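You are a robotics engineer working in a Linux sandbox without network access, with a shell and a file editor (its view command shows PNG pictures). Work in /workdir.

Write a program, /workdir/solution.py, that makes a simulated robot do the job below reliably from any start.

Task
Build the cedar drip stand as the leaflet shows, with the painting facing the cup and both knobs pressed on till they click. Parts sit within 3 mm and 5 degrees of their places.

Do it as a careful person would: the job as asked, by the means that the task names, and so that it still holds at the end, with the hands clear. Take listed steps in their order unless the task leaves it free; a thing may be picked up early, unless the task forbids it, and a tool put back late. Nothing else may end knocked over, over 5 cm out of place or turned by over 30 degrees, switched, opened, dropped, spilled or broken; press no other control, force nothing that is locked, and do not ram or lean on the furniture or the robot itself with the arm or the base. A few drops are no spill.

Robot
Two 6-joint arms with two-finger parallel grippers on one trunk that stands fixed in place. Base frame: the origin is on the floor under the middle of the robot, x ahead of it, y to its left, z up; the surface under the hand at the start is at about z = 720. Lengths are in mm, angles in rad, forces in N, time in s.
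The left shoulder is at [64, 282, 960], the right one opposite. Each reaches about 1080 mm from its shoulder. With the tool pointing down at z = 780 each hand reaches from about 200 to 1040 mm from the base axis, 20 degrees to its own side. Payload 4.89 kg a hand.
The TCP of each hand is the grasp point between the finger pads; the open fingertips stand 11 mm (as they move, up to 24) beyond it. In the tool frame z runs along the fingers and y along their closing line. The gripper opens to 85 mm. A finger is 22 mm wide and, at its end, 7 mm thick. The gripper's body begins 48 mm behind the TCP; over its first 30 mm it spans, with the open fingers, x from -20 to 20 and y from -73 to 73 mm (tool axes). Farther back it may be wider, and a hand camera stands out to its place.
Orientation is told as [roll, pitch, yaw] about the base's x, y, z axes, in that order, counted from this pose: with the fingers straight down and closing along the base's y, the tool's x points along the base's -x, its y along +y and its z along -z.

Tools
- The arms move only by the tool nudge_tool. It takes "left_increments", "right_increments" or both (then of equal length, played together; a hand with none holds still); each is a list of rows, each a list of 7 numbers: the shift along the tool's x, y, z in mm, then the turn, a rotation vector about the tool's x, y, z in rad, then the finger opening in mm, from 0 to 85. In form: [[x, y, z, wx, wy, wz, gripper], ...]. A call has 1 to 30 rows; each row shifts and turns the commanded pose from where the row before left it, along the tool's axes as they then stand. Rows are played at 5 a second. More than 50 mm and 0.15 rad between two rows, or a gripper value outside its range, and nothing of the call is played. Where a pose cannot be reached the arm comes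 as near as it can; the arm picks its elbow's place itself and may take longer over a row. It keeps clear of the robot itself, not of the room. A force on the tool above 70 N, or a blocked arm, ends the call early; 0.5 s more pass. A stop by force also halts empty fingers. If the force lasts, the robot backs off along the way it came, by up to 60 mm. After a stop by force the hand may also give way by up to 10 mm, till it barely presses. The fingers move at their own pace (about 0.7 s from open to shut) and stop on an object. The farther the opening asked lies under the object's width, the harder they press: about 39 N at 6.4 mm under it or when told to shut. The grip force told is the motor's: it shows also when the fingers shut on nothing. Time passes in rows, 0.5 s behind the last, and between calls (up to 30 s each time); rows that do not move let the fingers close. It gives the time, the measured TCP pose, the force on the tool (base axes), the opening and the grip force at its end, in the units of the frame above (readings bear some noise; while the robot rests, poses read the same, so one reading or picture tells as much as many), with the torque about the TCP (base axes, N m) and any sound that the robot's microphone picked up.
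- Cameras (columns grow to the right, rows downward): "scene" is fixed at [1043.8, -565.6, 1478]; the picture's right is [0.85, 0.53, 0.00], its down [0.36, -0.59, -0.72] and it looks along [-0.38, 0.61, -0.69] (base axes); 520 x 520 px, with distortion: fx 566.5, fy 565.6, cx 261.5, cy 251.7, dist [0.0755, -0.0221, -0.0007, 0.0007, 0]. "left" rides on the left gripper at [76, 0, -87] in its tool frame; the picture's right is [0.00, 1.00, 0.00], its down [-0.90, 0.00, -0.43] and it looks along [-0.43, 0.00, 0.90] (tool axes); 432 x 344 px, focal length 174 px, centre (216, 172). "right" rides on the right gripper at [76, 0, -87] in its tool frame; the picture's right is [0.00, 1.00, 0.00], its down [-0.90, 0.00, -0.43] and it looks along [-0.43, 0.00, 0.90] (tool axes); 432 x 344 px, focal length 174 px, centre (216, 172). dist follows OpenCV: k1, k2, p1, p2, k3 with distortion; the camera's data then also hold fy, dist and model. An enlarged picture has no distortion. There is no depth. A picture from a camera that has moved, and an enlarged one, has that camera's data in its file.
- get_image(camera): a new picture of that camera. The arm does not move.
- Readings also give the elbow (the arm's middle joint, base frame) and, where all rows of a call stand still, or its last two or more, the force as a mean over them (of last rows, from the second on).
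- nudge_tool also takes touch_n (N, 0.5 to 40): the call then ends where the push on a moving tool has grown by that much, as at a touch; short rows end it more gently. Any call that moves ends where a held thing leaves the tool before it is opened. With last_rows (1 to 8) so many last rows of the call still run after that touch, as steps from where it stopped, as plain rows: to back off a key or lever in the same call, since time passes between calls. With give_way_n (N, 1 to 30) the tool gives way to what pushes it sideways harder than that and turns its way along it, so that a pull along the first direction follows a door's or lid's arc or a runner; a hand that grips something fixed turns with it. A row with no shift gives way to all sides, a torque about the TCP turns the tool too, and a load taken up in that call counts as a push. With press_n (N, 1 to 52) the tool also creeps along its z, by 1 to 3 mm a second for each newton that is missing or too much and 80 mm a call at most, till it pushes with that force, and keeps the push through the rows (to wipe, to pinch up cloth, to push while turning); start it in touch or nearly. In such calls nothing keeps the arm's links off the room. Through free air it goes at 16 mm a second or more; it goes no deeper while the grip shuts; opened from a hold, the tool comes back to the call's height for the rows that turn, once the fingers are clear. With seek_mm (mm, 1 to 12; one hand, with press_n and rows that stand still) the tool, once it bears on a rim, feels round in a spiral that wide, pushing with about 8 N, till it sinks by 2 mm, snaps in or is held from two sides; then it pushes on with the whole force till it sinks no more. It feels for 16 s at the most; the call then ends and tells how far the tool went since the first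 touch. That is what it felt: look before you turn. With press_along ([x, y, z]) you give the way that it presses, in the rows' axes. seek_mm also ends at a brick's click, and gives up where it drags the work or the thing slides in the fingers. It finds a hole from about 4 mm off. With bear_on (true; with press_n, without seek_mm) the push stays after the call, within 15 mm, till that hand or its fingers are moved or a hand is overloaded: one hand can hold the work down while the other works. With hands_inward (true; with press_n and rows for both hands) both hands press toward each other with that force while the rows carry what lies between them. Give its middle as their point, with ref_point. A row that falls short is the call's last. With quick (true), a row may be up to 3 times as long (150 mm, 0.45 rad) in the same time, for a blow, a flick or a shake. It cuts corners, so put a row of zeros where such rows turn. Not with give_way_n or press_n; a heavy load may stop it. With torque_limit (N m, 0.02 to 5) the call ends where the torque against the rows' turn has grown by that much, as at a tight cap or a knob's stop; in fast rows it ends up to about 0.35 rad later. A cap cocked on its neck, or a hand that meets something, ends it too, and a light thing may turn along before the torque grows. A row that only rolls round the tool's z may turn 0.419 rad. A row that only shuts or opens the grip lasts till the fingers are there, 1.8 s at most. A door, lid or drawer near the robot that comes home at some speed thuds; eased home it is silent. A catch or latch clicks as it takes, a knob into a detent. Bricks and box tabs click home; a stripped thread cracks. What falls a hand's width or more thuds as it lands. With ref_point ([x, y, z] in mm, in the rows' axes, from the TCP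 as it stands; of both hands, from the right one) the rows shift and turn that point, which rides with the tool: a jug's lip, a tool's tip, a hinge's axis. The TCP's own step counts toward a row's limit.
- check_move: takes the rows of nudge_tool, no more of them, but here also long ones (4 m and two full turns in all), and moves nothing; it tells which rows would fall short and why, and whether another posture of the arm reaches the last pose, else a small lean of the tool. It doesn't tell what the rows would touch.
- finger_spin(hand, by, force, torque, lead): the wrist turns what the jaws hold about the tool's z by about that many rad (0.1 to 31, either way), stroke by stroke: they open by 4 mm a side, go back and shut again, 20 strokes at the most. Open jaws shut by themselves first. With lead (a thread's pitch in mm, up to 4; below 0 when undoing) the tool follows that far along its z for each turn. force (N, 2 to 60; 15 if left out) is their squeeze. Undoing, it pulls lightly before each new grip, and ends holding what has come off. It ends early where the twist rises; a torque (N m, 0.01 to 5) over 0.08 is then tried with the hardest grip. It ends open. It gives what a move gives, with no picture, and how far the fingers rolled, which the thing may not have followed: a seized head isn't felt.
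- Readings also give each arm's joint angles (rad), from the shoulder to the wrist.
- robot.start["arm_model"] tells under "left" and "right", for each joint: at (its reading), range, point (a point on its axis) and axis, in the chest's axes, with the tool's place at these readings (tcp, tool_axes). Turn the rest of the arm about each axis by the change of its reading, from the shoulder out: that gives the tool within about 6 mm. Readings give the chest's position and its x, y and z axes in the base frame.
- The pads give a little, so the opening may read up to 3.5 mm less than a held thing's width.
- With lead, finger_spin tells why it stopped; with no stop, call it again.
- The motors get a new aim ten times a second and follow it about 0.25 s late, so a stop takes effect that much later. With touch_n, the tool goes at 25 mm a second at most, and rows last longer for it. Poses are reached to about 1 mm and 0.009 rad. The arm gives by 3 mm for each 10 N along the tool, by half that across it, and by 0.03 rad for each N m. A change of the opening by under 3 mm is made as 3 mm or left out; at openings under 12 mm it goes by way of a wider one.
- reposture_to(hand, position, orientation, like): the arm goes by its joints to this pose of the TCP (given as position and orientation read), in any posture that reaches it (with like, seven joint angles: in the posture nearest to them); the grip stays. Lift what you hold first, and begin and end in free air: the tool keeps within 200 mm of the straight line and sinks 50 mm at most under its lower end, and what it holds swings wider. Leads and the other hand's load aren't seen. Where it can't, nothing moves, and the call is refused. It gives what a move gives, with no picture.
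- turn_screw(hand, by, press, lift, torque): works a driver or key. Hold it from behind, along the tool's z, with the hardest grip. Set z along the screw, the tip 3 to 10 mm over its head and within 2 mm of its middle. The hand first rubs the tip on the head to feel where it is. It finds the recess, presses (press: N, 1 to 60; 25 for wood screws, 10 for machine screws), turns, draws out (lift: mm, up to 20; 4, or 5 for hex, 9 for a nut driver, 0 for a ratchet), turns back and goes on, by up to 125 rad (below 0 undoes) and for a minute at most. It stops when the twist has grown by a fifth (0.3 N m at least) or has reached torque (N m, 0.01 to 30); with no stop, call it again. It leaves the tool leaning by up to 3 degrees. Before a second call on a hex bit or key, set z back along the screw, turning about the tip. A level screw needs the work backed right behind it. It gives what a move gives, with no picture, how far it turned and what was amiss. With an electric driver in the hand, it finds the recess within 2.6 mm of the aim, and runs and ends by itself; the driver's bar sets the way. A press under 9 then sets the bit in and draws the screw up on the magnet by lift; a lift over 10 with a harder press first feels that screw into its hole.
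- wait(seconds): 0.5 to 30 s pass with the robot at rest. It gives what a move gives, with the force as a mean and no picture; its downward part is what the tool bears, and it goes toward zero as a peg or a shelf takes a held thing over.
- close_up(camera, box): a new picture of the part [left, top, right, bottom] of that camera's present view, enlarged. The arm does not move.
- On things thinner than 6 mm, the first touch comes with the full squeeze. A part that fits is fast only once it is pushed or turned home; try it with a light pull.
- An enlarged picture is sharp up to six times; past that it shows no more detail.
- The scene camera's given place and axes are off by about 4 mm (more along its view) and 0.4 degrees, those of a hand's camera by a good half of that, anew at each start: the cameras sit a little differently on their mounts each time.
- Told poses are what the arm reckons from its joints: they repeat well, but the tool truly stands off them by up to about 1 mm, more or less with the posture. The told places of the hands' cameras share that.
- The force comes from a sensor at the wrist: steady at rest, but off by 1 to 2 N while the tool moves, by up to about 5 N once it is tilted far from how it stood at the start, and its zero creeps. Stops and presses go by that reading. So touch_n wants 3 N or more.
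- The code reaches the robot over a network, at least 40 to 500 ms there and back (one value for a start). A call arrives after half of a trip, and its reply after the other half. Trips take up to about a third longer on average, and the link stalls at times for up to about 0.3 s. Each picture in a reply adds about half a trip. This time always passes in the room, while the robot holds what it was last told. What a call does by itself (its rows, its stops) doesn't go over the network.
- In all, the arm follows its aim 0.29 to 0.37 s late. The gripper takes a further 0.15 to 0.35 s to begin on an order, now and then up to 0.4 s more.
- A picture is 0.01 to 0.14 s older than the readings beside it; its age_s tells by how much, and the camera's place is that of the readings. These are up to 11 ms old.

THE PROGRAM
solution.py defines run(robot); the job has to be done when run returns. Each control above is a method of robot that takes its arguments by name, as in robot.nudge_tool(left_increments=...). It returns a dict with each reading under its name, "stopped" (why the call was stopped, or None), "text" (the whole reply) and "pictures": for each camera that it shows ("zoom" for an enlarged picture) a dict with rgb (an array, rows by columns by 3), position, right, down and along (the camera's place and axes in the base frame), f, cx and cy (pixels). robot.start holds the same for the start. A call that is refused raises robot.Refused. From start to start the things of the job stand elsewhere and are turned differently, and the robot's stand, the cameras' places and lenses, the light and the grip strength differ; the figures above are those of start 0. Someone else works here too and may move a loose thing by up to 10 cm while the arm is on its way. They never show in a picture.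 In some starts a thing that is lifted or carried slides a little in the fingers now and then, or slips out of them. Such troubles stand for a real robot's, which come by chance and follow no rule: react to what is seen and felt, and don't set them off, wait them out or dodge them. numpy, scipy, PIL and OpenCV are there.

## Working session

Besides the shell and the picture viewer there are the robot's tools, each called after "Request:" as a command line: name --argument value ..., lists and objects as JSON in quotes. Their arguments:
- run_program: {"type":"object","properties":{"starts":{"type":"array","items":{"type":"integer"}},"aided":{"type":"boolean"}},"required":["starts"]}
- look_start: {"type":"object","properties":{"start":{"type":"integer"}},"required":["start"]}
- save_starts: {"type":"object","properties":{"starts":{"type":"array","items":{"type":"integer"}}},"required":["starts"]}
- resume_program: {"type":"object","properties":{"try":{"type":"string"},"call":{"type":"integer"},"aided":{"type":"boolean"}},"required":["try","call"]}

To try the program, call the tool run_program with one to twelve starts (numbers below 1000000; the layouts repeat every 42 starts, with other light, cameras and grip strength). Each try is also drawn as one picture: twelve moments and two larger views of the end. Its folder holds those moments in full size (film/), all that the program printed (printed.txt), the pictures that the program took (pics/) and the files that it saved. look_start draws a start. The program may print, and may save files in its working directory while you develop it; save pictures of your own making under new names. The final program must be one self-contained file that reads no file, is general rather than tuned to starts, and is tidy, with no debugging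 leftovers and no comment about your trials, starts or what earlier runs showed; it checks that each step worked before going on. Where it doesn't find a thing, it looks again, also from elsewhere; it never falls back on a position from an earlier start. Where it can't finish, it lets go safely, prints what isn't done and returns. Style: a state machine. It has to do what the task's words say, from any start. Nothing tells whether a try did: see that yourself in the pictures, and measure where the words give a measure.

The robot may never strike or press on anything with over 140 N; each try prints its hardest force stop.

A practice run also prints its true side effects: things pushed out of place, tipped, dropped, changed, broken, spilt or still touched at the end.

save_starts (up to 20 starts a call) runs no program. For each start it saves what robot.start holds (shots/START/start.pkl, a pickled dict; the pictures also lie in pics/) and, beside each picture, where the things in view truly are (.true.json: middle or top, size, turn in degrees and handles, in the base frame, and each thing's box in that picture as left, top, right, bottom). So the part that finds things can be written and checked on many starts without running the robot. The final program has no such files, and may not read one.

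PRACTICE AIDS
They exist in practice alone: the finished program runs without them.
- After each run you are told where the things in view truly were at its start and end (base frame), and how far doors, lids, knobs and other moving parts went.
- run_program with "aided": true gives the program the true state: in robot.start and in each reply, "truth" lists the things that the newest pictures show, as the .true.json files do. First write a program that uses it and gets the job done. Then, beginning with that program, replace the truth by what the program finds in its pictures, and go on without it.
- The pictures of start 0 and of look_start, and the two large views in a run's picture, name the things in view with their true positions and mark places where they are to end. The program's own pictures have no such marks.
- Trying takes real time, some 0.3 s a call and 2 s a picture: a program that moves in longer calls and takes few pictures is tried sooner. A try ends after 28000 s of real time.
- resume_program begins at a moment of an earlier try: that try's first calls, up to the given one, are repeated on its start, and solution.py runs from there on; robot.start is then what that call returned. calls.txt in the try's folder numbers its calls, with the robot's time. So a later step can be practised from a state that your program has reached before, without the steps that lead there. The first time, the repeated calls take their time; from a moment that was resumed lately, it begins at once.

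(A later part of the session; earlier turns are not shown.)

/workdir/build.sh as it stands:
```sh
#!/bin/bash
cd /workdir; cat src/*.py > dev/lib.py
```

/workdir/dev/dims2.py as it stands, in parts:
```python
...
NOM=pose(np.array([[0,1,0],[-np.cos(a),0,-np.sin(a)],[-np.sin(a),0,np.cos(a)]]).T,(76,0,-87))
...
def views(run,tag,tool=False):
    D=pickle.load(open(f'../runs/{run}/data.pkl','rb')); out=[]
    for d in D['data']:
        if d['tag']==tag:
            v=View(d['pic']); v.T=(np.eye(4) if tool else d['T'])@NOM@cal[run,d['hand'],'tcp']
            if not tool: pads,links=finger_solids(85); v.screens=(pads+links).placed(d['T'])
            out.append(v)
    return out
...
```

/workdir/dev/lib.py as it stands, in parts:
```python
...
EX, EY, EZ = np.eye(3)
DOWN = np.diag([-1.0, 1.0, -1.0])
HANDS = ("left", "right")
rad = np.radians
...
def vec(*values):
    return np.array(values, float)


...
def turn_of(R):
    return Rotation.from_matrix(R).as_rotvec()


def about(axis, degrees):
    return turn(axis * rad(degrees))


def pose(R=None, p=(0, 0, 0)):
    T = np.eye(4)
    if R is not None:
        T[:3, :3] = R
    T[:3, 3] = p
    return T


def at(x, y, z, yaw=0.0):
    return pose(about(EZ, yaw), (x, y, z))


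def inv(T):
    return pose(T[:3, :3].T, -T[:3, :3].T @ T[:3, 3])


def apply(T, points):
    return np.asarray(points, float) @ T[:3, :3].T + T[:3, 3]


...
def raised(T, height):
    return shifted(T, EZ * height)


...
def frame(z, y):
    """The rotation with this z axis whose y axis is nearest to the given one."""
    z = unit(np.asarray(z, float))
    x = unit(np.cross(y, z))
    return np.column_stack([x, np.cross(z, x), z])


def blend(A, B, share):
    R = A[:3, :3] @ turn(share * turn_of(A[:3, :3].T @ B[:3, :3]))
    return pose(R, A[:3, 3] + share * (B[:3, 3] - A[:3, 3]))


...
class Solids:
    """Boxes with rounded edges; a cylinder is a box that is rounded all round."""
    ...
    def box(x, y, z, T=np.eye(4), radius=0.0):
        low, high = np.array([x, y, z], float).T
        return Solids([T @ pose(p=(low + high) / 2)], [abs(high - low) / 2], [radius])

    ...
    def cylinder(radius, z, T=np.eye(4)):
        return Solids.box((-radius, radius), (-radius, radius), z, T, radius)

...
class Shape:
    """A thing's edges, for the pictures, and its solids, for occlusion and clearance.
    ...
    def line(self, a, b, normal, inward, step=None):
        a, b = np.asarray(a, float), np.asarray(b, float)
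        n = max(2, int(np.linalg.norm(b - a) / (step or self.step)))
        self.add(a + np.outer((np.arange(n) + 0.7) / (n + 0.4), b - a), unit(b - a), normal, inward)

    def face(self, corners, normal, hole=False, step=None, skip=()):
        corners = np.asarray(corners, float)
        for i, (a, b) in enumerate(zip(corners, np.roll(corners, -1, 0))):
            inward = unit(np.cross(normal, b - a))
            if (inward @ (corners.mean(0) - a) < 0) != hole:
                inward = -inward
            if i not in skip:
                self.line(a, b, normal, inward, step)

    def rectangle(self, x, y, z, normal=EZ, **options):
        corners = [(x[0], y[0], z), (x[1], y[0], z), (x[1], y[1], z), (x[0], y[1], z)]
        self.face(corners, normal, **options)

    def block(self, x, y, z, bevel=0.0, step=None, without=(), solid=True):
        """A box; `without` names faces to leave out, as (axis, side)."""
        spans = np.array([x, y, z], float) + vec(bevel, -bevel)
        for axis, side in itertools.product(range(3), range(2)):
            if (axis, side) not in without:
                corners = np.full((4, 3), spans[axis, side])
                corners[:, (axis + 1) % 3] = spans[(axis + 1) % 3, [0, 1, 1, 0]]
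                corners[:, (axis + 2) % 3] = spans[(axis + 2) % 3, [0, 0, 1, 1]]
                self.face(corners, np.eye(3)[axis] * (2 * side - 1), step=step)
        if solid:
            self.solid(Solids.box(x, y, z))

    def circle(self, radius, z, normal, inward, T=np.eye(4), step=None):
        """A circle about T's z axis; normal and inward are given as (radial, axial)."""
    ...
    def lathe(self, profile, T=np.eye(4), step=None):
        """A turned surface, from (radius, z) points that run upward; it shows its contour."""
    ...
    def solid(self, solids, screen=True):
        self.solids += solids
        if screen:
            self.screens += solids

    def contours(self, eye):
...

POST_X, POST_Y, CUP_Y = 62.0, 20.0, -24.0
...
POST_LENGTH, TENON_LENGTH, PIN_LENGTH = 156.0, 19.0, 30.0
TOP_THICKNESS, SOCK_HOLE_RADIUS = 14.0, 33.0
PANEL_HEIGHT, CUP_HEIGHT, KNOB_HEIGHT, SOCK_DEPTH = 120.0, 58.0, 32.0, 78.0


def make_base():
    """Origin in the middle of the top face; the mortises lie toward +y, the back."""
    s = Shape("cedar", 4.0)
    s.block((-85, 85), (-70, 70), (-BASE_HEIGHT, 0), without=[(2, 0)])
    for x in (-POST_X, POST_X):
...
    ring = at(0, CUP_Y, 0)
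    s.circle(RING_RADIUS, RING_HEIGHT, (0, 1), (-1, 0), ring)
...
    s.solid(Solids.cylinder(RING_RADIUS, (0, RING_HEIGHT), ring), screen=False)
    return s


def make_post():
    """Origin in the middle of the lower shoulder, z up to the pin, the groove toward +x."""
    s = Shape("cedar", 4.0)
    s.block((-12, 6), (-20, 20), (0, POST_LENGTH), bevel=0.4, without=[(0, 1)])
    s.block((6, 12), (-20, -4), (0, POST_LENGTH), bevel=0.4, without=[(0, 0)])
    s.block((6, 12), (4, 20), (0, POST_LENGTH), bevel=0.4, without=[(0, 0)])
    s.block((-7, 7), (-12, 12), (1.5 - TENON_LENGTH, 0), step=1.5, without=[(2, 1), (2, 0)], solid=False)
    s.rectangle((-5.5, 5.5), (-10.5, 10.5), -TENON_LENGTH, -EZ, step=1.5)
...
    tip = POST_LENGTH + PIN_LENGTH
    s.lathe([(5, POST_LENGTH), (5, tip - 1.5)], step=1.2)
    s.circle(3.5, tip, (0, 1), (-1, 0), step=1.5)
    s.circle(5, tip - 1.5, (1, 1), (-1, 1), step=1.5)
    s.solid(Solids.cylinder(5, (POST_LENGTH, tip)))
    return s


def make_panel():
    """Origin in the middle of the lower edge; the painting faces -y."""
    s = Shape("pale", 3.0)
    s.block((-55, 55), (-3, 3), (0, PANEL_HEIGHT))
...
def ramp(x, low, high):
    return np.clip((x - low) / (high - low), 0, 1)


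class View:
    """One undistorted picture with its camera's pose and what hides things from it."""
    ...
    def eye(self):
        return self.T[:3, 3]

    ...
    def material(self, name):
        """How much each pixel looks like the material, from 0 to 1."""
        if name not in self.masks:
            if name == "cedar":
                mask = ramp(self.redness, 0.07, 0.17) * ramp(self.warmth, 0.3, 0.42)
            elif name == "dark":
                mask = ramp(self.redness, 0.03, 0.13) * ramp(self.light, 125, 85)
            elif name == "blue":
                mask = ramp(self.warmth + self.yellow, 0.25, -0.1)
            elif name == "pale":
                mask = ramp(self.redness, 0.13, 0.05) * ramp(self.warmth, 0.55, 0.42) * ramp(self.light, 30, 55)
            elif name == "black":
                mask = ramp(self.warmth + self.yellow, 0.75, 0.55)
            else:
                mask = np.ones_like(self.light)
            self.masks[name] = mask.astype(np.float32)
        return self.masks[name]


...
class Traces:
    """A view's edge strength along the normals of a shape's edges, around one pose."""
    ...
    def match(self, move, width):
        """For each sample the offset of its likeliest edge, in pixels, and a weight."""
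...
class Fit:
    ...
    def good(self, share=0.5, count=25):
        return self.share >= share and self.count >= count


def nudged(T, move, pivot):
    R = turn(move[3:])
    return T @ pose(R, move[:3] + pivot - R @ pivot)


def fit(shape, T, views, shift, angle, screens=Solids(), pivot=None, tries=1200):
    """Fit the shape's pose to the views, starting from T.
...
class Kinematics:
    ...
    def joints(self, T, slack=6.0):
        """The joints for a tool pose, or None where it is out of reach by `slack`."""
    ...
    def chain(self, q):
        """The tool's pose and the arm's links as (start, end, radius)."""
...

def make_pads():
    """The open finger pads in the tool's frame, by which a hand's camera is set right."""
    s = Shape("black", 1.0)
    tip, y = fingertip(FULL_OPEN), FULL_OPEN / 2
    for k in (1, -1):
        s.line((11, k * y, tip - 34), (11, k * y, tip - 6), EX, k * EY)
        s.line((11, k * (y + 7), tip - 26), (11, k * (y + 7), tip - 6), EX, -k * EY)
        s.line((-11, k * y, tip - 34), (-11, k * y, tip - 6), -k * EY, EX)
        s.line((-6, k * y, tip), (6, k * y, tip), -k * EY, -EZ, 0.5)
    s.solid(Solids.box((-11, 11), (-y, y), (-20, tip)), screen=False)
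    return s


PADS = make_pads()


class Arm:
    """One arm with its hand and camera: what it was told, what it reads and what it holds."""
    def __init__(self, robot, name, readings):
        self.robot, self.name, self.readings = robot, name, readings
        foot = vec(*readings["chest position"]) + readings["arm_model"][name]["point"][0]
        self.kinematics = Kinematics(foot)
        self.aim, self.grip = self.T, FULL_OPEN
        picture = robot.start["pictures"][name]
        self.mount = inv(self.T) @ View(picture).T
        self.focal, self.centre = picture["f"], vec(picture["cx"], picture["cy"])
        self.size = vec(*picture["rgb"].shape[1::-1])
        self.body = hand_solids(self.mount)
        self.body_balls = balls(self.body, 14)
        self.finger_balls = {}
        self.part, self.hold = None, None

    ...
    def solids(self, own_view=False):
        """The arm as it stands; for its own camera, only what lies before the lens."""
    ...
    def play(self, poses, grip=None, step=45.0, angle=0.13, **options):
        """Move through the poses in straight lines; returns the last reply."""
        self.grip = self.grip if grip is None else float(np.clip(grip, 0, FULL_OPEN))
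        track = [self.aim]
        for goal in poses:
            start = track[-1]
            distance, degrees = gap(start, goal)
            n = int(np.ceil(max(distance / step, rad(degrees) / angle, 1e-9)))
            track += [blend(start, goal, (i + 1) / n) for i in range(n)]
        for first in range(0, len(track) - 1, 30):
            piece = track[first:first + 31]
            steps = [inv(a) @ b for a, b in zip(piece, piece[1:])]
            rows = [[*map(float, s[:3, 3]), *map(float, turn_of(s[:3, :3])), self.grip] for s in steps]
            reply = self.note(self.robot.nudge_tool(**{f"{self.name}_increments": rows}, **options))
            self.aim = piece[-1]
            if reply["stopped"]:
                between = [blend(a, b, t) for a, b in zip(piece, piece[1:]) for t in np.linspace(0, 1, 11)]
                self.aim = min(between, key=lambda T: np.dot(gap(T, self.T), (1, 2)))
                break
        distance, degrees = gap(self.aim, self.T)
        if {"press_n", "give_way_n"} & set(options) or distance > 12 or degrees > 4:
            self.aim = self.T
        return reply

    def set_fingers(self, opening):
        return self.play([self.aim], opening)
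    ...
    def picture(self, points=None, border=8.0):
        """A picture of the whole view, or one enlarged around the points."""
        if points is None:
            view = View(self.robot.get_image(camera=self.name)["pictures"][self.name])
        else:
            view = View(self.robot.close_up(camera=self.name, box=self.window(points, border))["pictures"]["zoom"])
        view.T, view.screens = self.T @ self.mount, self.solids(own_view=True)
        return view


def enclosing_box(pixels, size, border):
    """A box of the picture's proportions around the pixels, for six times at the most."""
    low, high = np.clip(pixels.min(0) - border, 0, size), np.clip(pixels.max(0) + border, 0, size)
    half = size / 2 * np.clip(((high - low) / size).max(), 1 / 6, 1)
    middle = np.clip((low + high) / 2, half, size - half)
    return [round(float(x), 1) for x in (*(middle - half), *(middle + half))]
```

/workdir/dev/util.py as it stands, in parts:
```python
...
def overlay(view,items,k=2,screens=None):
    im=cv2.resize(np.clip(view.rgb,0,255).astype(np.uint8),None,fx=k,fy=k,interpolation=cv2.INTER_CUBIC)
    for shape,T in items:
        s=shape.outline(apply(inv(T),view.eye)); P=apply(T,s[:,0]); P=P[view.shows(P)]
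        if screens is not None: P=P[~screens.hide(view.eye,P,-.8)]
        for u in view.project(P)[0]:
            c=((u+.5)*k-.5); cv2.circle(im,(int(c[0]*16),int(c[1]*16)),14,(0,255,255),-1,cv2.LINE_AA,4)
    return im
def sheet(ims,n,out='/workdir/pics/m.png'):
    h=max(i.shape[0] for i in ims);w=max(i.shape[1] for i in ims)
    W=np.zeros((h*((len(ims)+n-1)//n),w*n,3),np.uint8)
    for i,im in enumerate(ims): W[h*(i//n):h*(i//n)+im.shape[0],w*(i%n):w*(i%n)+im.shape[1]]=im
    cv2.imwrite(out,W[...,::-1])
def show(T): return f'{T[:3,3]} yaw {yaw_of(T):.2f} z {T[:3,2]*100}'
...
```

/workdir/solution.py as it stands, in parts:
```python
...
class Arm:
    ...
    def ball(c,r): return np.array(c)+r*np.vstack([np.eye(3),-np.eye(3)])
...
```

View /workdir/pics/m.png

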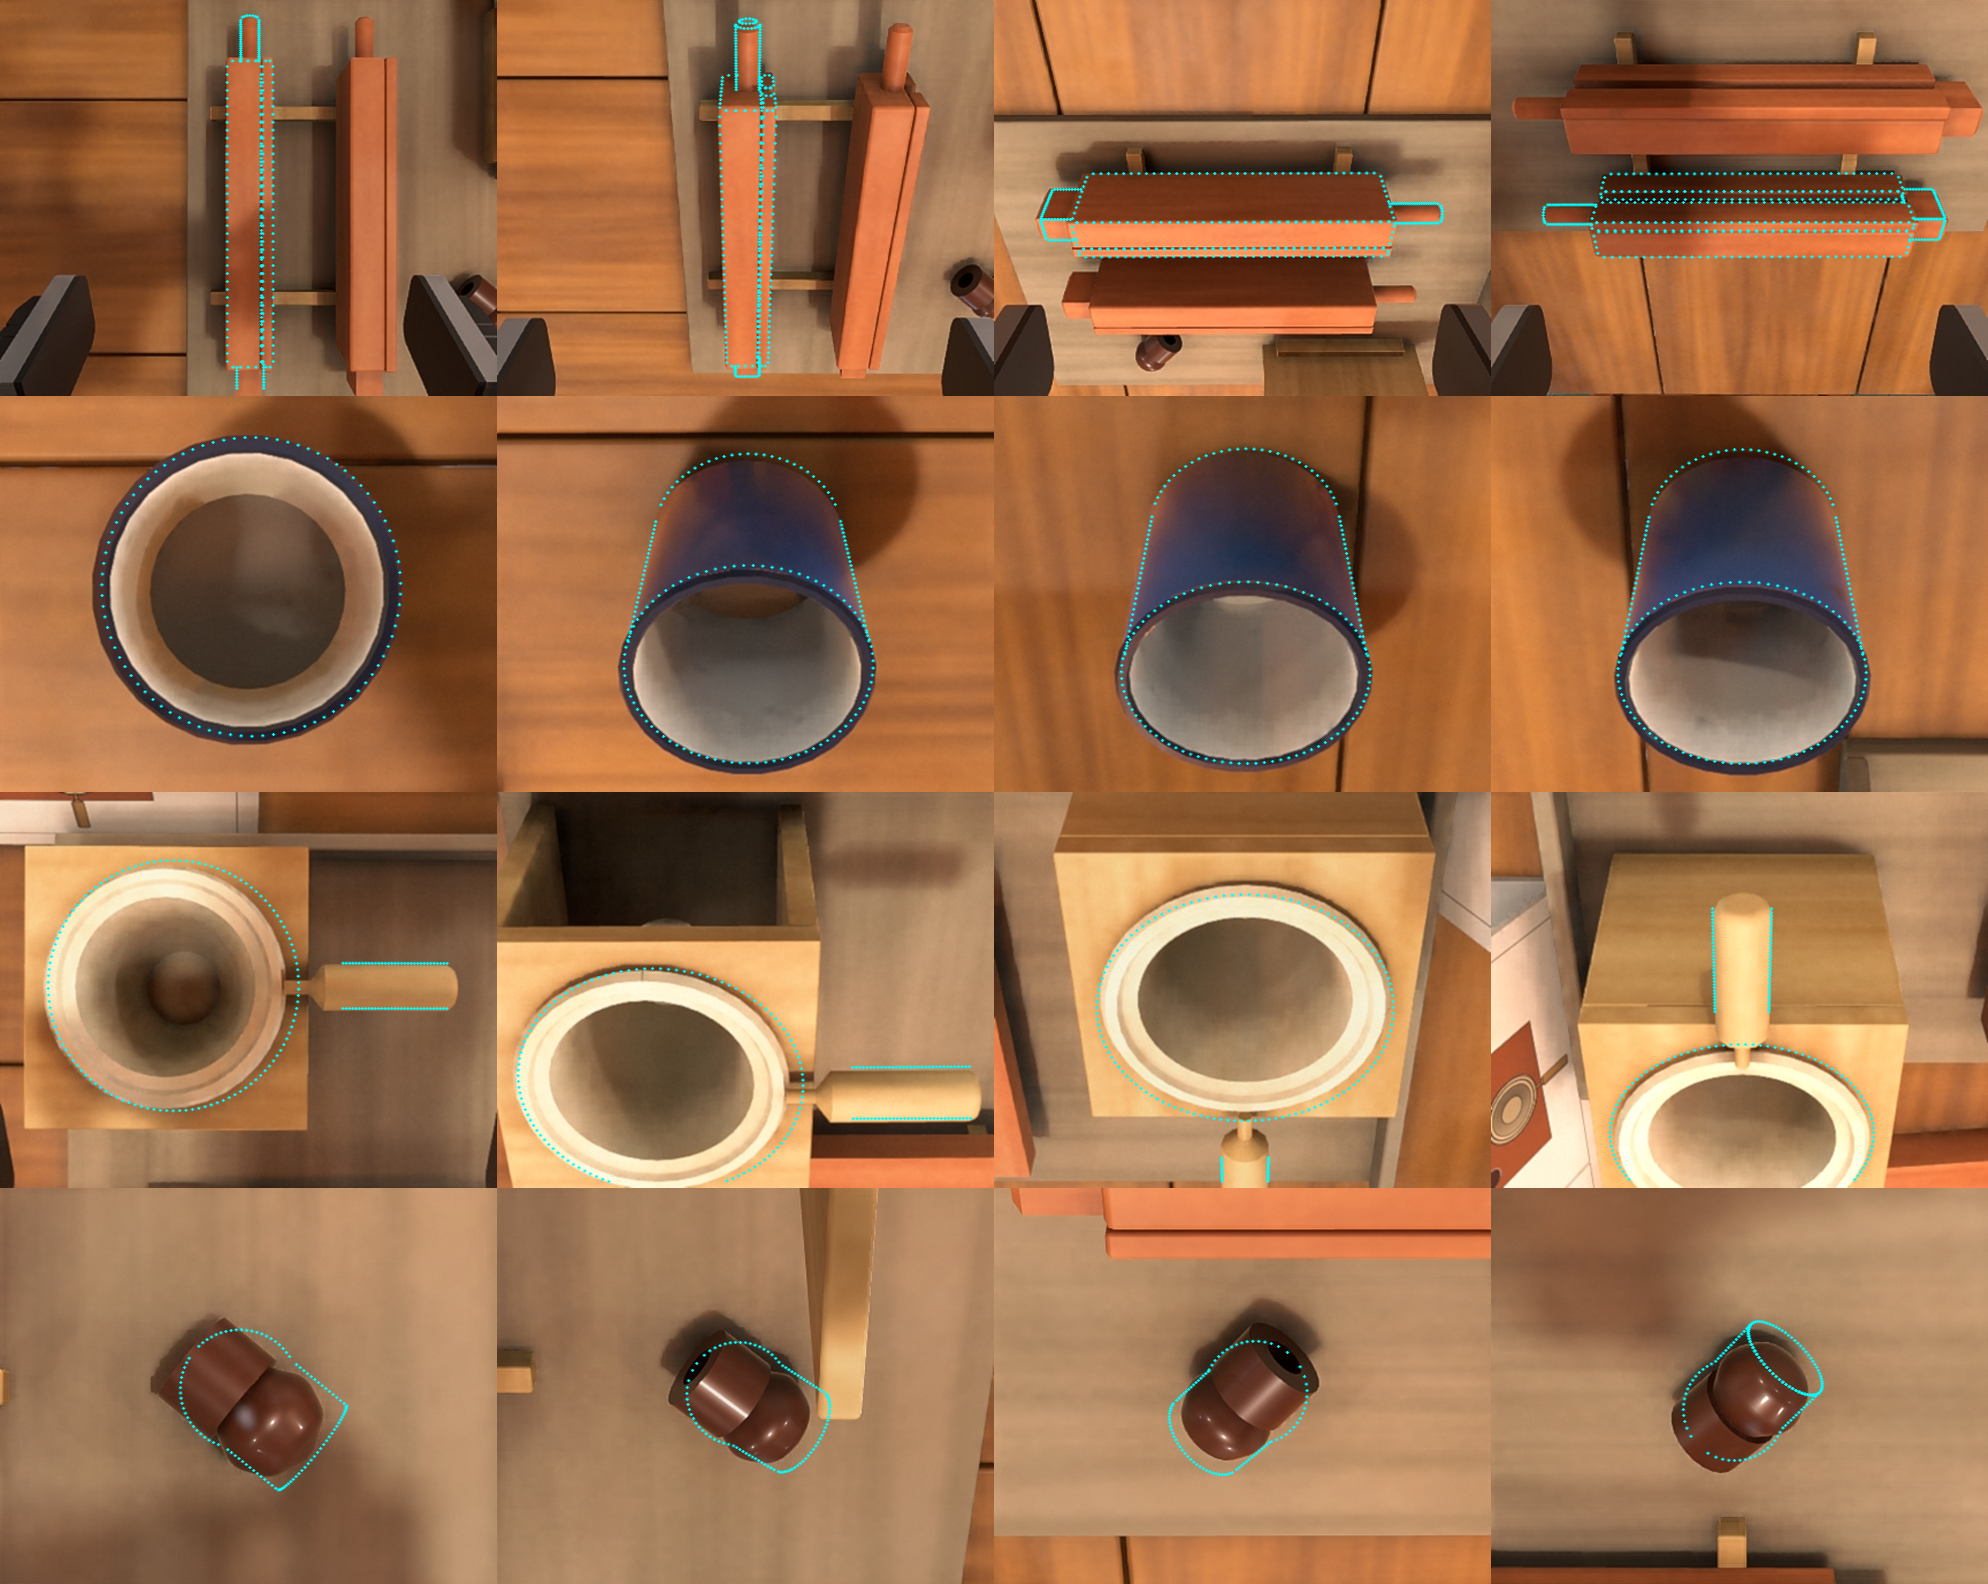

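```bash
cd /workdir; cat > dev/dims3.py <<'E'
from dims2 import *
def solve(make,P,T,vs,sh=3,an=3,its=7,fixed=()):
    names=[k for k in P if k not in fixed]
    for it in range(its):
        s=make(**P)
        if it==0: T=fit(s,T,vs,sh,an).T
        w=max(1.5*.65**it,.2); rows=[];rhs=[]
        pert=[make(**{**P,k:P[k]+1e-3}) for k in names]
        for v in vs:
            t=Traces(s,T,v,3,np.zeros(3),Solids())
            if not t.count: continue
            o,ww=t.match(np.zeros(6),w); eye=apply(inv(T),v.eye)
            allp=lambda sh_: np.concatenate([sh_.samples]+sh_.contours(eye))[:,0]
            base=allp(s); idx=[np.argmin(np.abs(base-p).sum(1)) for p in t.samples[:,0]]
            J=[((allp(q)-base)[idx]*t.slopes[:,:3]).sum(1)/1e-3 if len(allp(q))==len(base) else np.zeros(t.count) for q in pert]
            k=np.sqrt(ww)/t.scale
            rows.append(np.column_stack([t.slopes]+J)*k[:,None]); rhs.append(o*k)
        A=np.vstack(rows);b=np.concatenate(rhs)
        x=np.linalg.solve(A.T@A+np.diag([.05]*3+[30]*3+[.3]*len(names)),A.T@b)
        T=nudged(T,x[:6],np.zeros(3))
        for k,d in zip(names,x[6:]): P[k]+=d
    f=fit(make(**P),T,vs,1,1,tries=0)
    print(show(T),round(f.share,2),{k:round(float(v),2) for k,v in P.items()}); return make(**P),T
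def post(L,ten,pin,b,r,tx,ty,g,c):
    s = Shape("cedar", 3.1)
    s.block((-12, 6), (-20, 20), (0, L), bevel=b, without=[(0, 1)])
    s.block((6, 12), (-20, -g), (0, L), bevel=b, without=[(0, 0)])
    s.block((6, 12), (g, 20), (0, L), bevel=b, without=[(0, 0)])
    s.block((-tx, tx), (-ty, ty), (c - ten, 0), step=1.51, without=[(2, 1), (2, 0)], solid=False)
    s.rectangle((c-tx, tx-c), (c-ty, ty-c), -ten, -EZ, step=1.51)
    s.solid(Solids.box((-7, 7), (-12, 12), (-ten, 0)))
    s.lathe([(r, L), (r, L+pin - c)], step=1.21)
    s.circle(r-c, L+pin, (0, 1), (-1, 0), step=1.51)
    s.circle(r, L+pin - c, (1, 1), (-1, 1), step=1.51)
    s.solid(Solids.cylinder(r, (L, L+pin)))
    return s
def cup(r0,r1,ro,zo,ri,zi,rf,zf):
    s = Shape("any", 2.01)
    s.lathe([(r0, 1), (r1, 54)])
    s.circle(ro, zo, (0.5, 1), (-1, 0)); s.circle(ri,zi,(0,1),(1,0))
    s.circle(rf, zf, (1, -0.05), (0, 1))
    s.solid(Solids.cylinder(26.5, (0, 58)), screen=False)
    return s
def knob(r0,r1,h,R,c,rb):
    s = Shape("dark", 1.01)
    s.lathe([(r0, 0), (r1, h)])
    angles = rad(np.arange(-25, 90, 5.0))
    s.lathe(np.column_stack([R * np.cos(angles), c + R * np.sin(angles)]))
    s.circle(r0, 0, (1, 0), (0, 1)); s.circle(r0, 0, (0, -1), (-1, 0)); s.circle(rb,0,(0,-1),(1,0))
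    s.circle(r1,h,(1,0),(0,-1))
    s.solid(Solids.cylinder(12.5, (0, 32)), screen=False); s.screens += Solids.cylinder(11, (0, 24))
    return s
def sock(ri,zi,ro,zo,rh,zh,e):
    s = Shape("any", 2.01); H=pose(frame(-EY, EZ), (0, 0, zh))
    s.circle(ri, zi, (0, 1), (1, 0)); s.circle(ro,zo,(1,1),(-1,0))
    s.lathe([(rh, 50), (rh, 84)], H, 1.01); s.circle(rh-1,e,(1,0),(0,-1),H,1.01)
    s.solid(Solids.cylinder(39, (0, 6)),screen=False); return s
def panel(w,h,t,i0,i1):
    s = Shape("any", 3.01); s.block((-w,w),(-t,t),(0,h))
    for i,hole in ((i0,True),(i1,False)): s.face([(i-w,-t,i),(w-i,-t,i),(w-i,-t,h-i),(i-w,-t,h-i)],-EY,hole=hole)
    return s
ims=[]
for run,dy in (('006_start0',0),('006_start10',-50)):
    def go(tag,make,P,T,n=1,**k):
        vs=views(run,tag); s,T=solve(make,P,T,vs,**k)
        if dy==0: ims.extend(overlay(v,[(s,T)],k=1.1) for v in vs[-n:])
    go('grooved post',post,dict(L=158.,ten=19.,pin=28.,b=.5,r=4.9,tx=7.,ty=12.,g=3.6,c=1.5),pose(frame(-EX,-EZ),(778.5,-292+dy,756)),an=.5,n=2)
    go('little blue cup',cup,dict(r0=24.,r1=27.,ro=28.,zo=57.,ri=25.,zi=57.,rf=24.,zf=.3),at(500,476,720) if dy==0 else at(568,326,728),an=.5,fixed=('zf',),n=2)
    go('new coffee sock',sock,dict(ri=28.,zi=6.,ro=38.,zo=2.,rh=7.,zh=7.,e=89.),at(595,215+dy,818,180),an=.5,fixed=('zh',),n=2)
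    k=vec(755,-152,740) if dy==0 else vec(759,-225,740); y=-129 if dy==0 else -16
    go('dark knob',knob,dict(r0=12.,r1=12.,h=14.,R=12.,c=20.,rb=5.),pose(frame(about(EZ,y)@-EX+.07*EZ,EZ),k)@at(0,0,-16),an=6,n=4)
    go('painted panel',panel,dict(w=55.,h=120.,t=3.,i0=4.,i1=5.5),at(625,-140+dy,728,180),an=.3,sh=1.5,n=2)
sheet(ims,4)
E
cd dev; python3 dims3.py
```

```text
[ 780.57 -292.51  756.07] yaw 89.89 z [-100.      0.2    -0.21] 0.83 {'L': 159.58, 'ten': 18.88, 'pin': 26.93, 'b': 0.29, 'r': 5.05, 'tx': 7.09, 'ty': 12.11, 'g': 4.38, 'c': 1.75}
[500.12 475.4  722.89] yaw -0.00 z [  0.67   0.03 100.  ] 0.91 {'r0': 24.78, 'r1': 27.26, 'ro': 28.6, 'zo': 56.23, 'ri': 25.21, 'zi': 56.08, 'rf': 24.87, 'zf': 0.3}
[595.47 214.44 818.75] yaw 180.00 z [-1.27 -0.47 99.99] 0.76 {'ri': 27.95, 'zi': 4.32, 'ro': 37.89, 'zo': 2.74, 'rh': 7.0, 'zh': 7.0, 'e': 88.33}
[ 745.92 -164.72  738.99] yaw 140.28 z [63.75 76.73  6.93] 0.95 {'r0': 10.82, 'r1': 10.93, 'h': 14.13, 'R': 11.42, 'c': 20.74, 'rb': 4.94}
[ 626.31 -139.94  729.87] yaw 179.81 z [ -0.14  -0.17 100.  ] 0.87 {'w': 54.96, 'h': 118.45, 't': 2.86, 'i0': 3.88, 'i1': 5.26}
[ 780.13 -341.74  756.42] yaw 90.02 z [-100.     -0.03    0.03] 0.86 {'L': 159.71, 'ten': 18.64, 'pin': 27.64, 'b': 0.37, 'r': 5.04, 'tx': 7.06, 'ty': 12.02, 'g': 4.3, 'c': 1.95}
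[567.76 326.11 730.47] yaw 0.00 z [  0.1    0.15 100.  ] 0.97 {'r0': 25.1, 'r1': 27.99, 'ro': 28.52, 'zo': 55.83, 'ri': 25.24, 'zi': 55.73, 'rf': 24.84, 'zf': 0.3}
[594.85 165.63 817.76] yaw -180.00 z [ -0.34  -0.74 100.  ] 0.86 {'ri': 28.04, 'zi': 3.79, 'ro': 37.88, 'zo': 3.36, 'rh': 7.03, 'zh': 7.0, 'e': 88.28}
[ 774.36 -228.42  739.35] yaw -105.87 z [-95.93  27.28   7.3 ] 0.84 {'r0': 10.89, 'r1': 10.9, 'h': 14.03, 'R': 11.68, 'c': 20.05, 'rb': 4.83}
[ 625.11 -190.11  728.64] yaw 179.92 z [ -0.08   0.12 100.  ] 0.9 {'w': 55.0, 'h': 119.03, 't': 2.83, 'i0': 4.55, 'i1': 4.55}
```

View /workdir/pics/m.png

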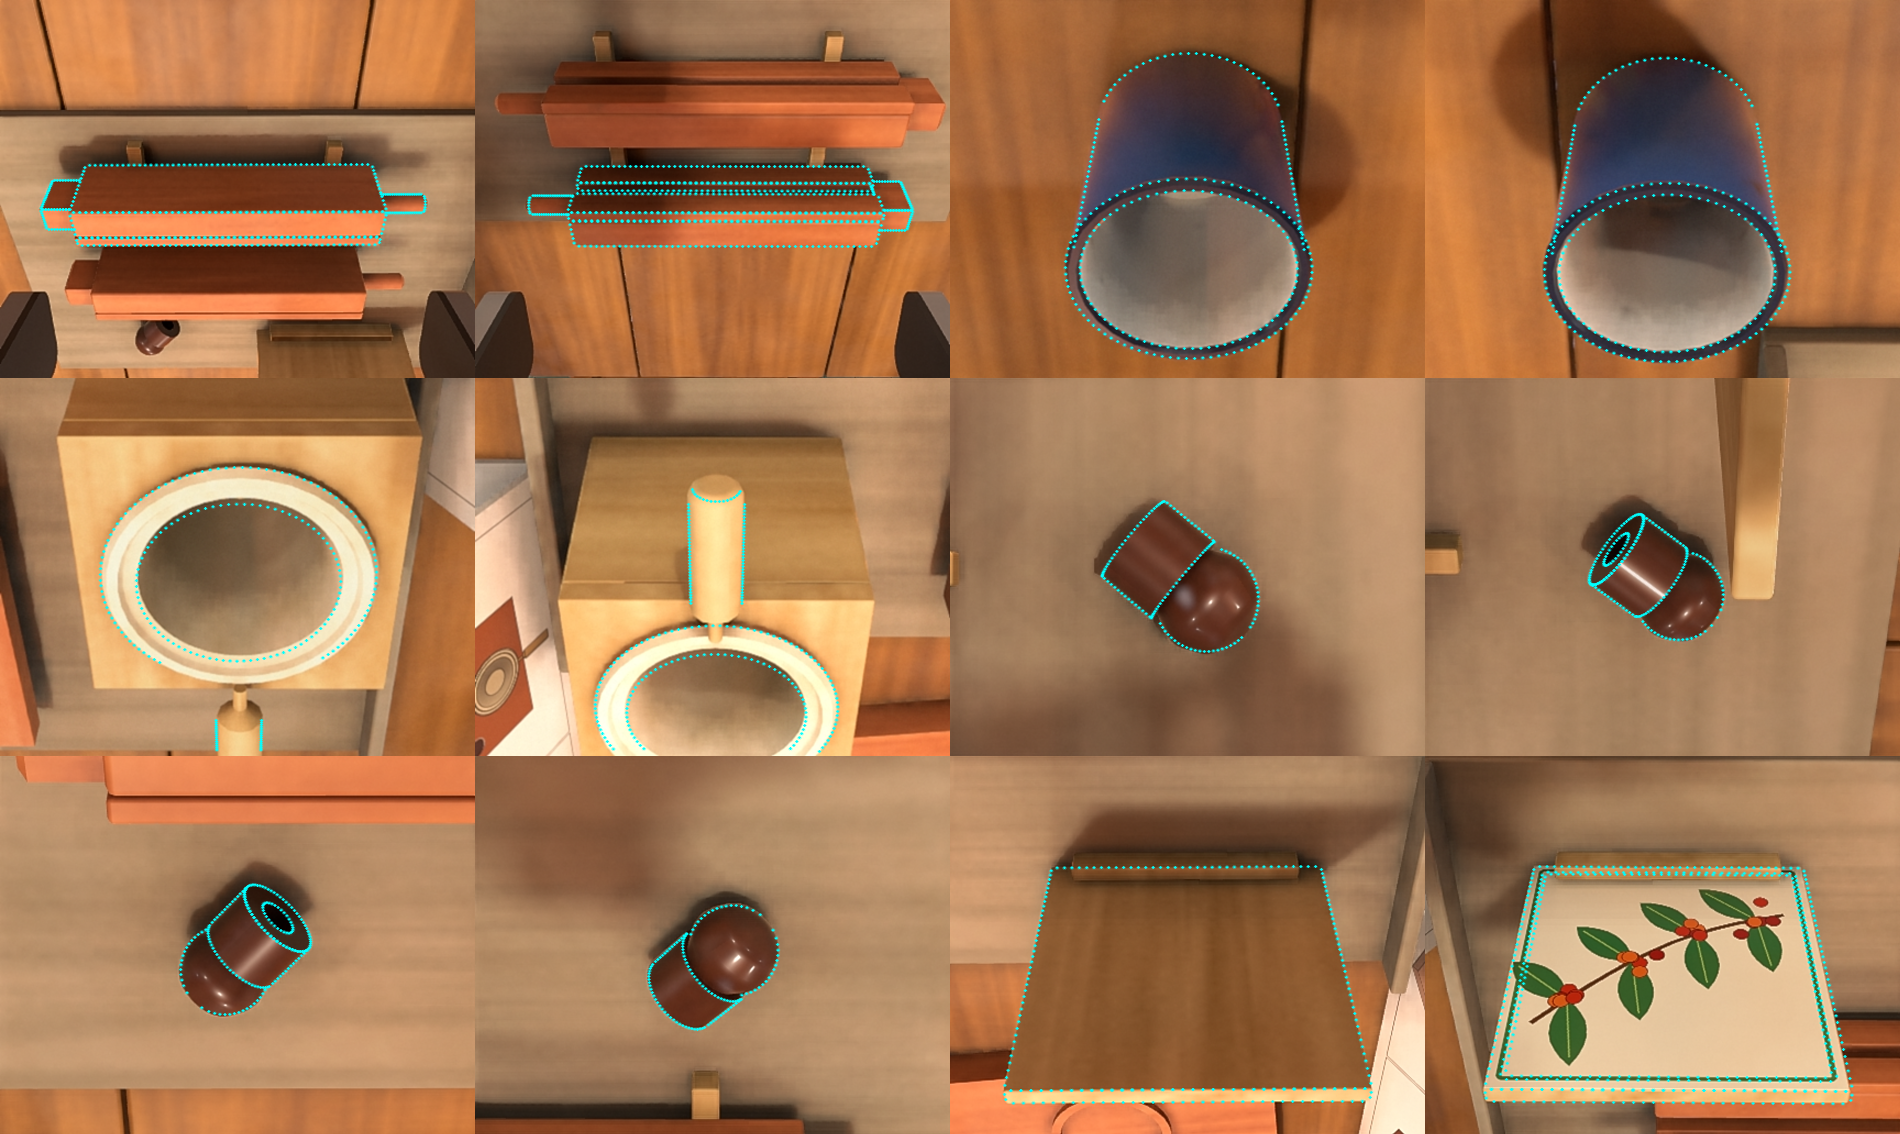

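```bash
cd /workdir; python3 - <<'E'
p='src/20_shapes.py'; s=open(p).read()
head=s[:s.index('POST_X, POST_Y, CUP_Y')]
s=head+'''POST_X, POST_Y, CUP_Y = 62.0, 20.0, -24.0
BASE_HEIGHT, RING_HEIGHT, RING_RADIUS = 20.0, 4.0, 31.0
POST_LENGTH, TENON_LENGTH, PIN_LENGTH = 160.0, 18.5, 27.0
TOP_THICKNESS, SOCK_HOLE_RADIUS = 14.0, 33.0
PANEL_HEIGHT, CUP_HEIGHT, KNOB_HEIGHT, SOCK_DEPTH = 120.0, 58.0, 32.0, 78.0
TRAY_HEIGHT, RAIL_HEIGHT, HOLDER_HEIGHT = 8.0, 8.0, 90.0
HANDLE = pose(frame(-EY, EZ), (0, 0, 7))
SHEET = pose(about(EY, -27.0))


def make_base():
    """Origin in the middle of the top face; the mortises lie toward +y, the back."""
    s = Shape("cedar", 4.0)
    s.block((-85, 85), (-70, 70), (-BASE_HEIGHT, 0), without=[(2, 0)])
    for x in (-POST_X, POST_X):
        s.rectangle((x - 7.4, x + 7.4), (POST_Y - 12.4, POST_Y + 12.4), 0, hole=True, step=1.5)
    ring = at(0, CUP_Y, 0)
    s.circle(RING_RADIUS, RING_HEIGHT, (0, 1), (-1, 0), ring)
    s.circle(RING_RADIUS - 4.4, RING_HEIGHT, (0, 1), (1, 0), ring)
    s.solid(Solids.cylinder(RING_RADIUS, (0, RING_HEIGHT), ring), screen=False)
    return s


def make_post():
    """Origin in the middle of the lower shoulder, z up to the pin, the groove toward +x."""
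    s = Shape("cedar", 5.0)
    body, tip = (0, POST_LENGTH), POST_LENGTH + PIN_LENGTH
    s.block((-12, 6), (-20, 20), body, bevel=0.3, end_step=1.5, without=[(0, 1)])
    s.block((6, 12), (-20, -4), body, bevel=0.3, end_step=1.5, without=[(0, 0)])
    s.block((6, 12), (4, 20), body, bevel=0.3, end_step=1.5, without=[(0, 0)])
    s.block((-7, 7), (-12, 12), (1.7 - TENON_LENGTH, 0), step=1.2, without=[(2, 1), (2, 0)], solid=False)
    s.rectangle((-5.3, 5.3), (-10.3, 10.3), -TENON_LENGTH, -EZ, step=1.5)
    s.solid(Solids.box((-7, 7), (-12, 12), (-TENON_LENGTH, 0)))
    s.lathe([(5, POST_LENGTH), (5, tip - 1.7)], step=1.2)
    s.circle(3.3, tip, (0, 1), (-1, 0), step=1.2)
    s.circle(5, tip - 1.7, (1, 1), (-1, 1), step=1.2)
    s.solid(Solids.cylinder(5, (POST_LENGTH, tip)))
    return s


def make_panel():
    """Origin in the middle of the lower edge; the painting with its border faces -y."""
    s = Shape("any", 3.0)
    s.block((-55, 55), (-3, 3), (0, PANEL_HEIGHT), bevel=0.15)
    for inset in (3.8, 5.3):
        x, low, high = 55 - inset, inset, PANEL_HEIGHT - inset
        s.face([(-x, -3, low), (x, -3, low), (x, -3, high), (-x, -3, high)], -EY, step=6.0)
    return s


def make_cup():
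    """Origin in the middle of the foot."""
    s = Shape("any", 2.0)
    s.lathe([(24.9, 3.5), (27.6, CUP_HEIGHT - 2)])
    s.circle(28.4, CUP_HEIGHT, (0.5, 1), (-1, 0))
    s.circle(25.1, CUP_HEIGHT, (0, 1), (1, 0))
    s.circle(24.7, 2.3, (1, -0.05), (0, 1))
    s.solid(Solids.cylinder(26, (0, CUP_HEIGHT / 2)) + Solids.cylinder(28, (CUP_HEIGHT / 2, CUP_HEIGHT)), False)
    return s


def make_top():
    """Origin in the middle of the underside; the pin holes lie toward +y."""
    s = Shape("cedar", 4.0)
    z, r = (0, TOP_THICKNESS), SOCK_HOLE_RADIUS
    s.block((-85, 85), (-70, 70), z, solid=False)
    for level, up in zip(z, (-1, 1)):
        s.circle(r - 0.1, level, (0, up), (1, 0), at(0, CUP_Y, 0), 3.0)
        for x in (-POST_X, POST_X):
            s.circle(5.2, level, (0, up), (1, 0), at(x, POST_Y, 0), 1.0)
    s.solid(Solids.box((-85, -r), (-70, 70), z) + Solids.box((r, 85), (-70, 70), z)
            + Solids.box((-r, r), (CUP_Y + r, 70), z) + Solids.box((-r, r), (-70, CUP_Y - r), z))
    return s


def make_knob():
    """Origin in the mouth of the bore, z toward the ball."""
    s = Shape("dark", 1.0)
    angles = rad(np.arange(-25, 90, 5.0))
    s.lathe([(10.9, 0), (10.9, 14)])
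    s.lathe(np.column_stack([11.5 * np.cos(angles), 20.5 + 11.5 * np.sin(angles)]))
    s.circle(10.9, 0, (1, 0), (0, 1))
    s.circle(10.9, 0, (0, -1), (-1, 0))
    s.circle(4.9, 0, (0, -1), (1, 0))
    s.circle(10.9, 14, (1, 0), (0, -1), step=1.5)
    s.solid(Solids.cylinder(12, (0, KNOB_HEIGHT)), screen=False)
    s.screens += Solids.cylinder(11, (0, 25))
    return s


def make_sock():
    """Origin under the middle of the ring, the handle toward -y."""
    s = Shape("any", 2.0)
    s.circle(28, 4.2, (0, 1), (1, 0))
    s.circle(37.9, 3.2, (1, 1), (-1, 0))
    s.lathe([(7, 50), (7, 85)], HANDLE, 0.8)
    s.circle(6, 88.3, (1, 0), (0, -1), HANDLE, 1.0)
    s.solid(Solids.cylinder(38, (0, 6)) + Solids.cylinder(7, (46, 88), HANDLE)
            + Solids.cylinder(30, (-30, 0)) + Solids.cylinder(23, (-SOCK_DEPTH, -30)), screen=False)
    return s


def make_tray():
    """Origin in the middle of the top face; the lip is at the -x end."""
    s = Shape("grey", 8.0)
    s.block((-155, 155), (-120, 120), (-TRAY_HEIGHT, 0), without=[(2, 0), (0, 0)])
    s.block((-155, -147), (-120, 120), (0, 22), without=[(2, 0)])
    return s


def make_leaflet():
    """Origin in the middle of the sheet's foot; it faces +x and leans back on its prop."""
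    s = Shape("any", 8.0)
    s.face(apply(SHEET, [(0, -210, 0), (0, 210, 0), (0, 210, 297), (0, -210, 297)]), SHEET[:3, 0])
    s.solid(Solids.box((-4, 0), (-210, 210), (0, 297), SHEET))
    s.solid(Solids.box((-195, -70), (-210, 210), (0, 130)), screen=False)
    return s


def make_bowl():
    """The white collecting cup, which is only to be kept clear of."""
    s = Shape("any", 4.0)
    s.circle(50, 50, (0, 1), (-1, 0))
    s.solid(Solids.cylinder(52, (0, 50)))
    return s


BASE, POST, PANEL, CUP = make_base(), make_post(), make_panel(), make_cup()
TOP, KNOB, SOCK = make_top(), make_knob(), make_sock()
TRAY, LEAFLET, BOWL = make_tray(), make_leaflet(), make_bowl()
'''
s=s.replace('''    def face(self, corners, normal, hole=False, step=None, skip=()):
        corners = np.asarray(corners, float)
        for i, (a, b) in enumerate(zip(corners, np.roll(corners, -1, 0))):''','''    def face(self, corners, normal, hole=False, step=None, end_step=None):
        corners = np.asarray(corners, float)
        for a, b in zip(corners, np.roll(corners, -1, 0)):''').replace('''            if i not in skip:
                self.line(a, b, normal, inward, step)
''','''            self.line(a, b, normal, inward, end_step if end_step and a[2] == b[2] else step)
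''').replace('bevel=0.0, step=None, without=(), solid=True):','bevel=0.0, without=(), solid=True, **options):').replace('(2 * side - 1), step=step)','(2 * side - 1), **options)')
open(p,'w').write(s)
p='src/40_arm.py'; s=open(p).read()
a=s.index('def make_pads'); b=s.index('PADS = make_pads()')
s=s[:a]+'''def make_pads():
    """The open finger pads in the tool's frame, by which a hand's camera is set right."""
    s = Shape("any", 1.0)
    for k in (1, -1):
        s.line((11, k * 44.0, -23), (11, k * 44.0, 5), EX, k * EY)
        s.line((11, k * 49.1, -23), (11, k * 49.1, 5), EX, -k * EY)
        s.line((-10.8, k * 42.5, -23), (-10.8, k * 42.5, 5), -k * EY, EX)
        s.line((-6, k * 42.5, 11.0), (6, k * 42.5, 11.0), -k * EY, -EZ, 0.5)
        s.line((11, k * 44.5, -26.45), (11, k * 48.7, -26.45), EX, EZ, 0.3)
        s.line((9.8, k * 44.5, 9.4), (9.8, k * 48.7, 9.4), EX, -EZ, 0.3)
    s.solid(Solids.box((-11, 11), (-42, 42), (-20, 11)), screen=False)
    return s


'''+s[b:]
s=s.replace('''        if {"press_n", "give_way_n"} & set(options) or distance > 12 or degrees > 4:
            self.aim = self.T
''','''        if {"press_n", "give_way_n"} & set(options) or distance > 12 or degrees > 4:
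            self.aim = self.T
        elif not options:
            self.aim = blend(self.aim, self.T, 0.3)
''')
s=s.replace('''        self.mount = inv(self.T) @ View(picture).T
''','''        self.mount = inv(self.T) @ View(picture).T
        self.told_mount = self.mount
''')
s=s.replace('''def enclosing_box''','''    def calibrate(self):
        """Find where the camera truly sits, from the open fingers that it sees."""
        self.mount = self.told_mount
        views = [self.picture(apply(self.T, list(itertools.product((-11, 11), (42 * k, 50 * k), (-26, 12)))), 7)
                 for k in (1, -1)]
        for view in views:
            view.T, view.screens = self.mount, Solids()
        found = fit(PADS, np.eye(4), views, 5.0, 0.3, pivot=self.mount[:3, 3], tries=4000)
        self.mount = inv(found.T) @ self.mount
        return found.good(0.7)


def enclosing_box''').replace('''        return view


    def calibrate''','''        return view

    def calibrate''')
open(p,'w').write(s)
p='src/30_vision.py'; s=open(p).read()
s=s.replace('''            elif name == "black":
                mask = ramp(self.warmth + self.yellow, 0.75, 0.55)
''','''            elif name == "grey":
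                mask = ramp(self.warmth + self.yellow, 0.85, 0.68) * ramp(self.light, 30, 50)
''')
open(p,'w').write(s)
E
./build.sh
cat > dev/padtest.py <<'E'
from dims2 import *
for run in ('006_start0','006_start10'):
    vs=views(run,'pad',1)
    for h,v2 in zip(HANDS,(vs[:2],vs[2:])):
        M=v2[0].T.copy()
        for v in v2: v.T=NOM
        f=fit(PADS,np.eye(4),v2,5,.3,pivot=NOM[:3,3],tries=4000); m=inv(f.T)@NOM; E=m@inv(M)
        print(run,h,round(f.share,2),'err at tcp',E[:3,3],'at 120 beyond',apply(E,[-30,0,120])-[-30,0,120],turn_of(E[:3,:3])*1000)
E
(cd dev; python3 padtest.py)
cat > dev/probe3.py <<'E'

import pickle
def jmove(arm,T):
    k=arm.kinematics; a,b=k.joints(arm.aim,0),k.joints(T)
    if b is None: print('unreachable',T[:3,3]); return False
    n=int(abs(b-a).max()/.1)+2
    arm.play([k.chain(a+(b-a)*t)[0] for t in np.linspace(0,1,n)[1:]]); return True
def run(robot):
    rd=dict(robot.start); arms={h:Arm(robot,h,rd) for h in HANDS}; data=[]
    for h,s in zip(HANDS,(1,-1)):
        a=arms[h]; a.play([raised(a.aim,max(0,1060-a.aim[2,3]))]); jmove(a,pose(DOWN,(560,460*s,1080)))
    def keep(v,h): data.append(dict(hand=h,rgb=v.rgb.astype(np.uint8),T=v.T,f=v.f,centre=v.centre,screens=(v.screens.poses,v.screens.halves,v.screens.radii)))
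    for h,s in zip(HANDS,(1,-1)):
        a=arms[h]; vs=[]
        for x,y,lean in ((560,460,-8),(840,330,8),(720,50,-5)):
            jmove(a,pose(about(EY,-lean)@DOWN,(x,y*s,1070)))
            if x==840: ok=a.calibrate(); print(h,ok,(inv(a.told_mount)@a.mount)[:3,3].round(1))
            vs.append((a.picture(),a.T))
        for v,T in vs: v.T=T@a.mount; keep(v,h)
        jmove(a,pose(DOWN,(520,480*s,1100)))
    v=View(robot.close_up(camera='scene',box=[0,0,520,520])['pictures']['zoom']); v.screens=arms['left'].solids()+arms['right'].solids(); keep(v,'scene')
    pickle.dump(data,open('survey.pkl','wb'))
E
cat dev/lib.py dev/probe3.py > solution.py
```

```text
006_start0 left 1.0 err at tcp [-0.08  0.03  0.95] at 120 beyond [-0.37  0.24  0.87] [-1.11 -2.49 -2.36]
006_start0 right 1.0 err at tcp [-0.06  0.05  0.08] at 120 beyond [-0.17  0.02  0.05] [ 0.1  -0.96  0.79]
006_start10 left 1.0 err at tcp [ 0.03 -0.05  0.21] at 120 beyond [ 0.31 -0.34  0.28] [1.73 2.35 2.65]
006_start10 right 1.0 err at tcp [ 0.03 -0.02 -0.24] at 120 beyond [ 0.34 -0.08 -0.17] [ 0.67  2.52 -0.66]
```

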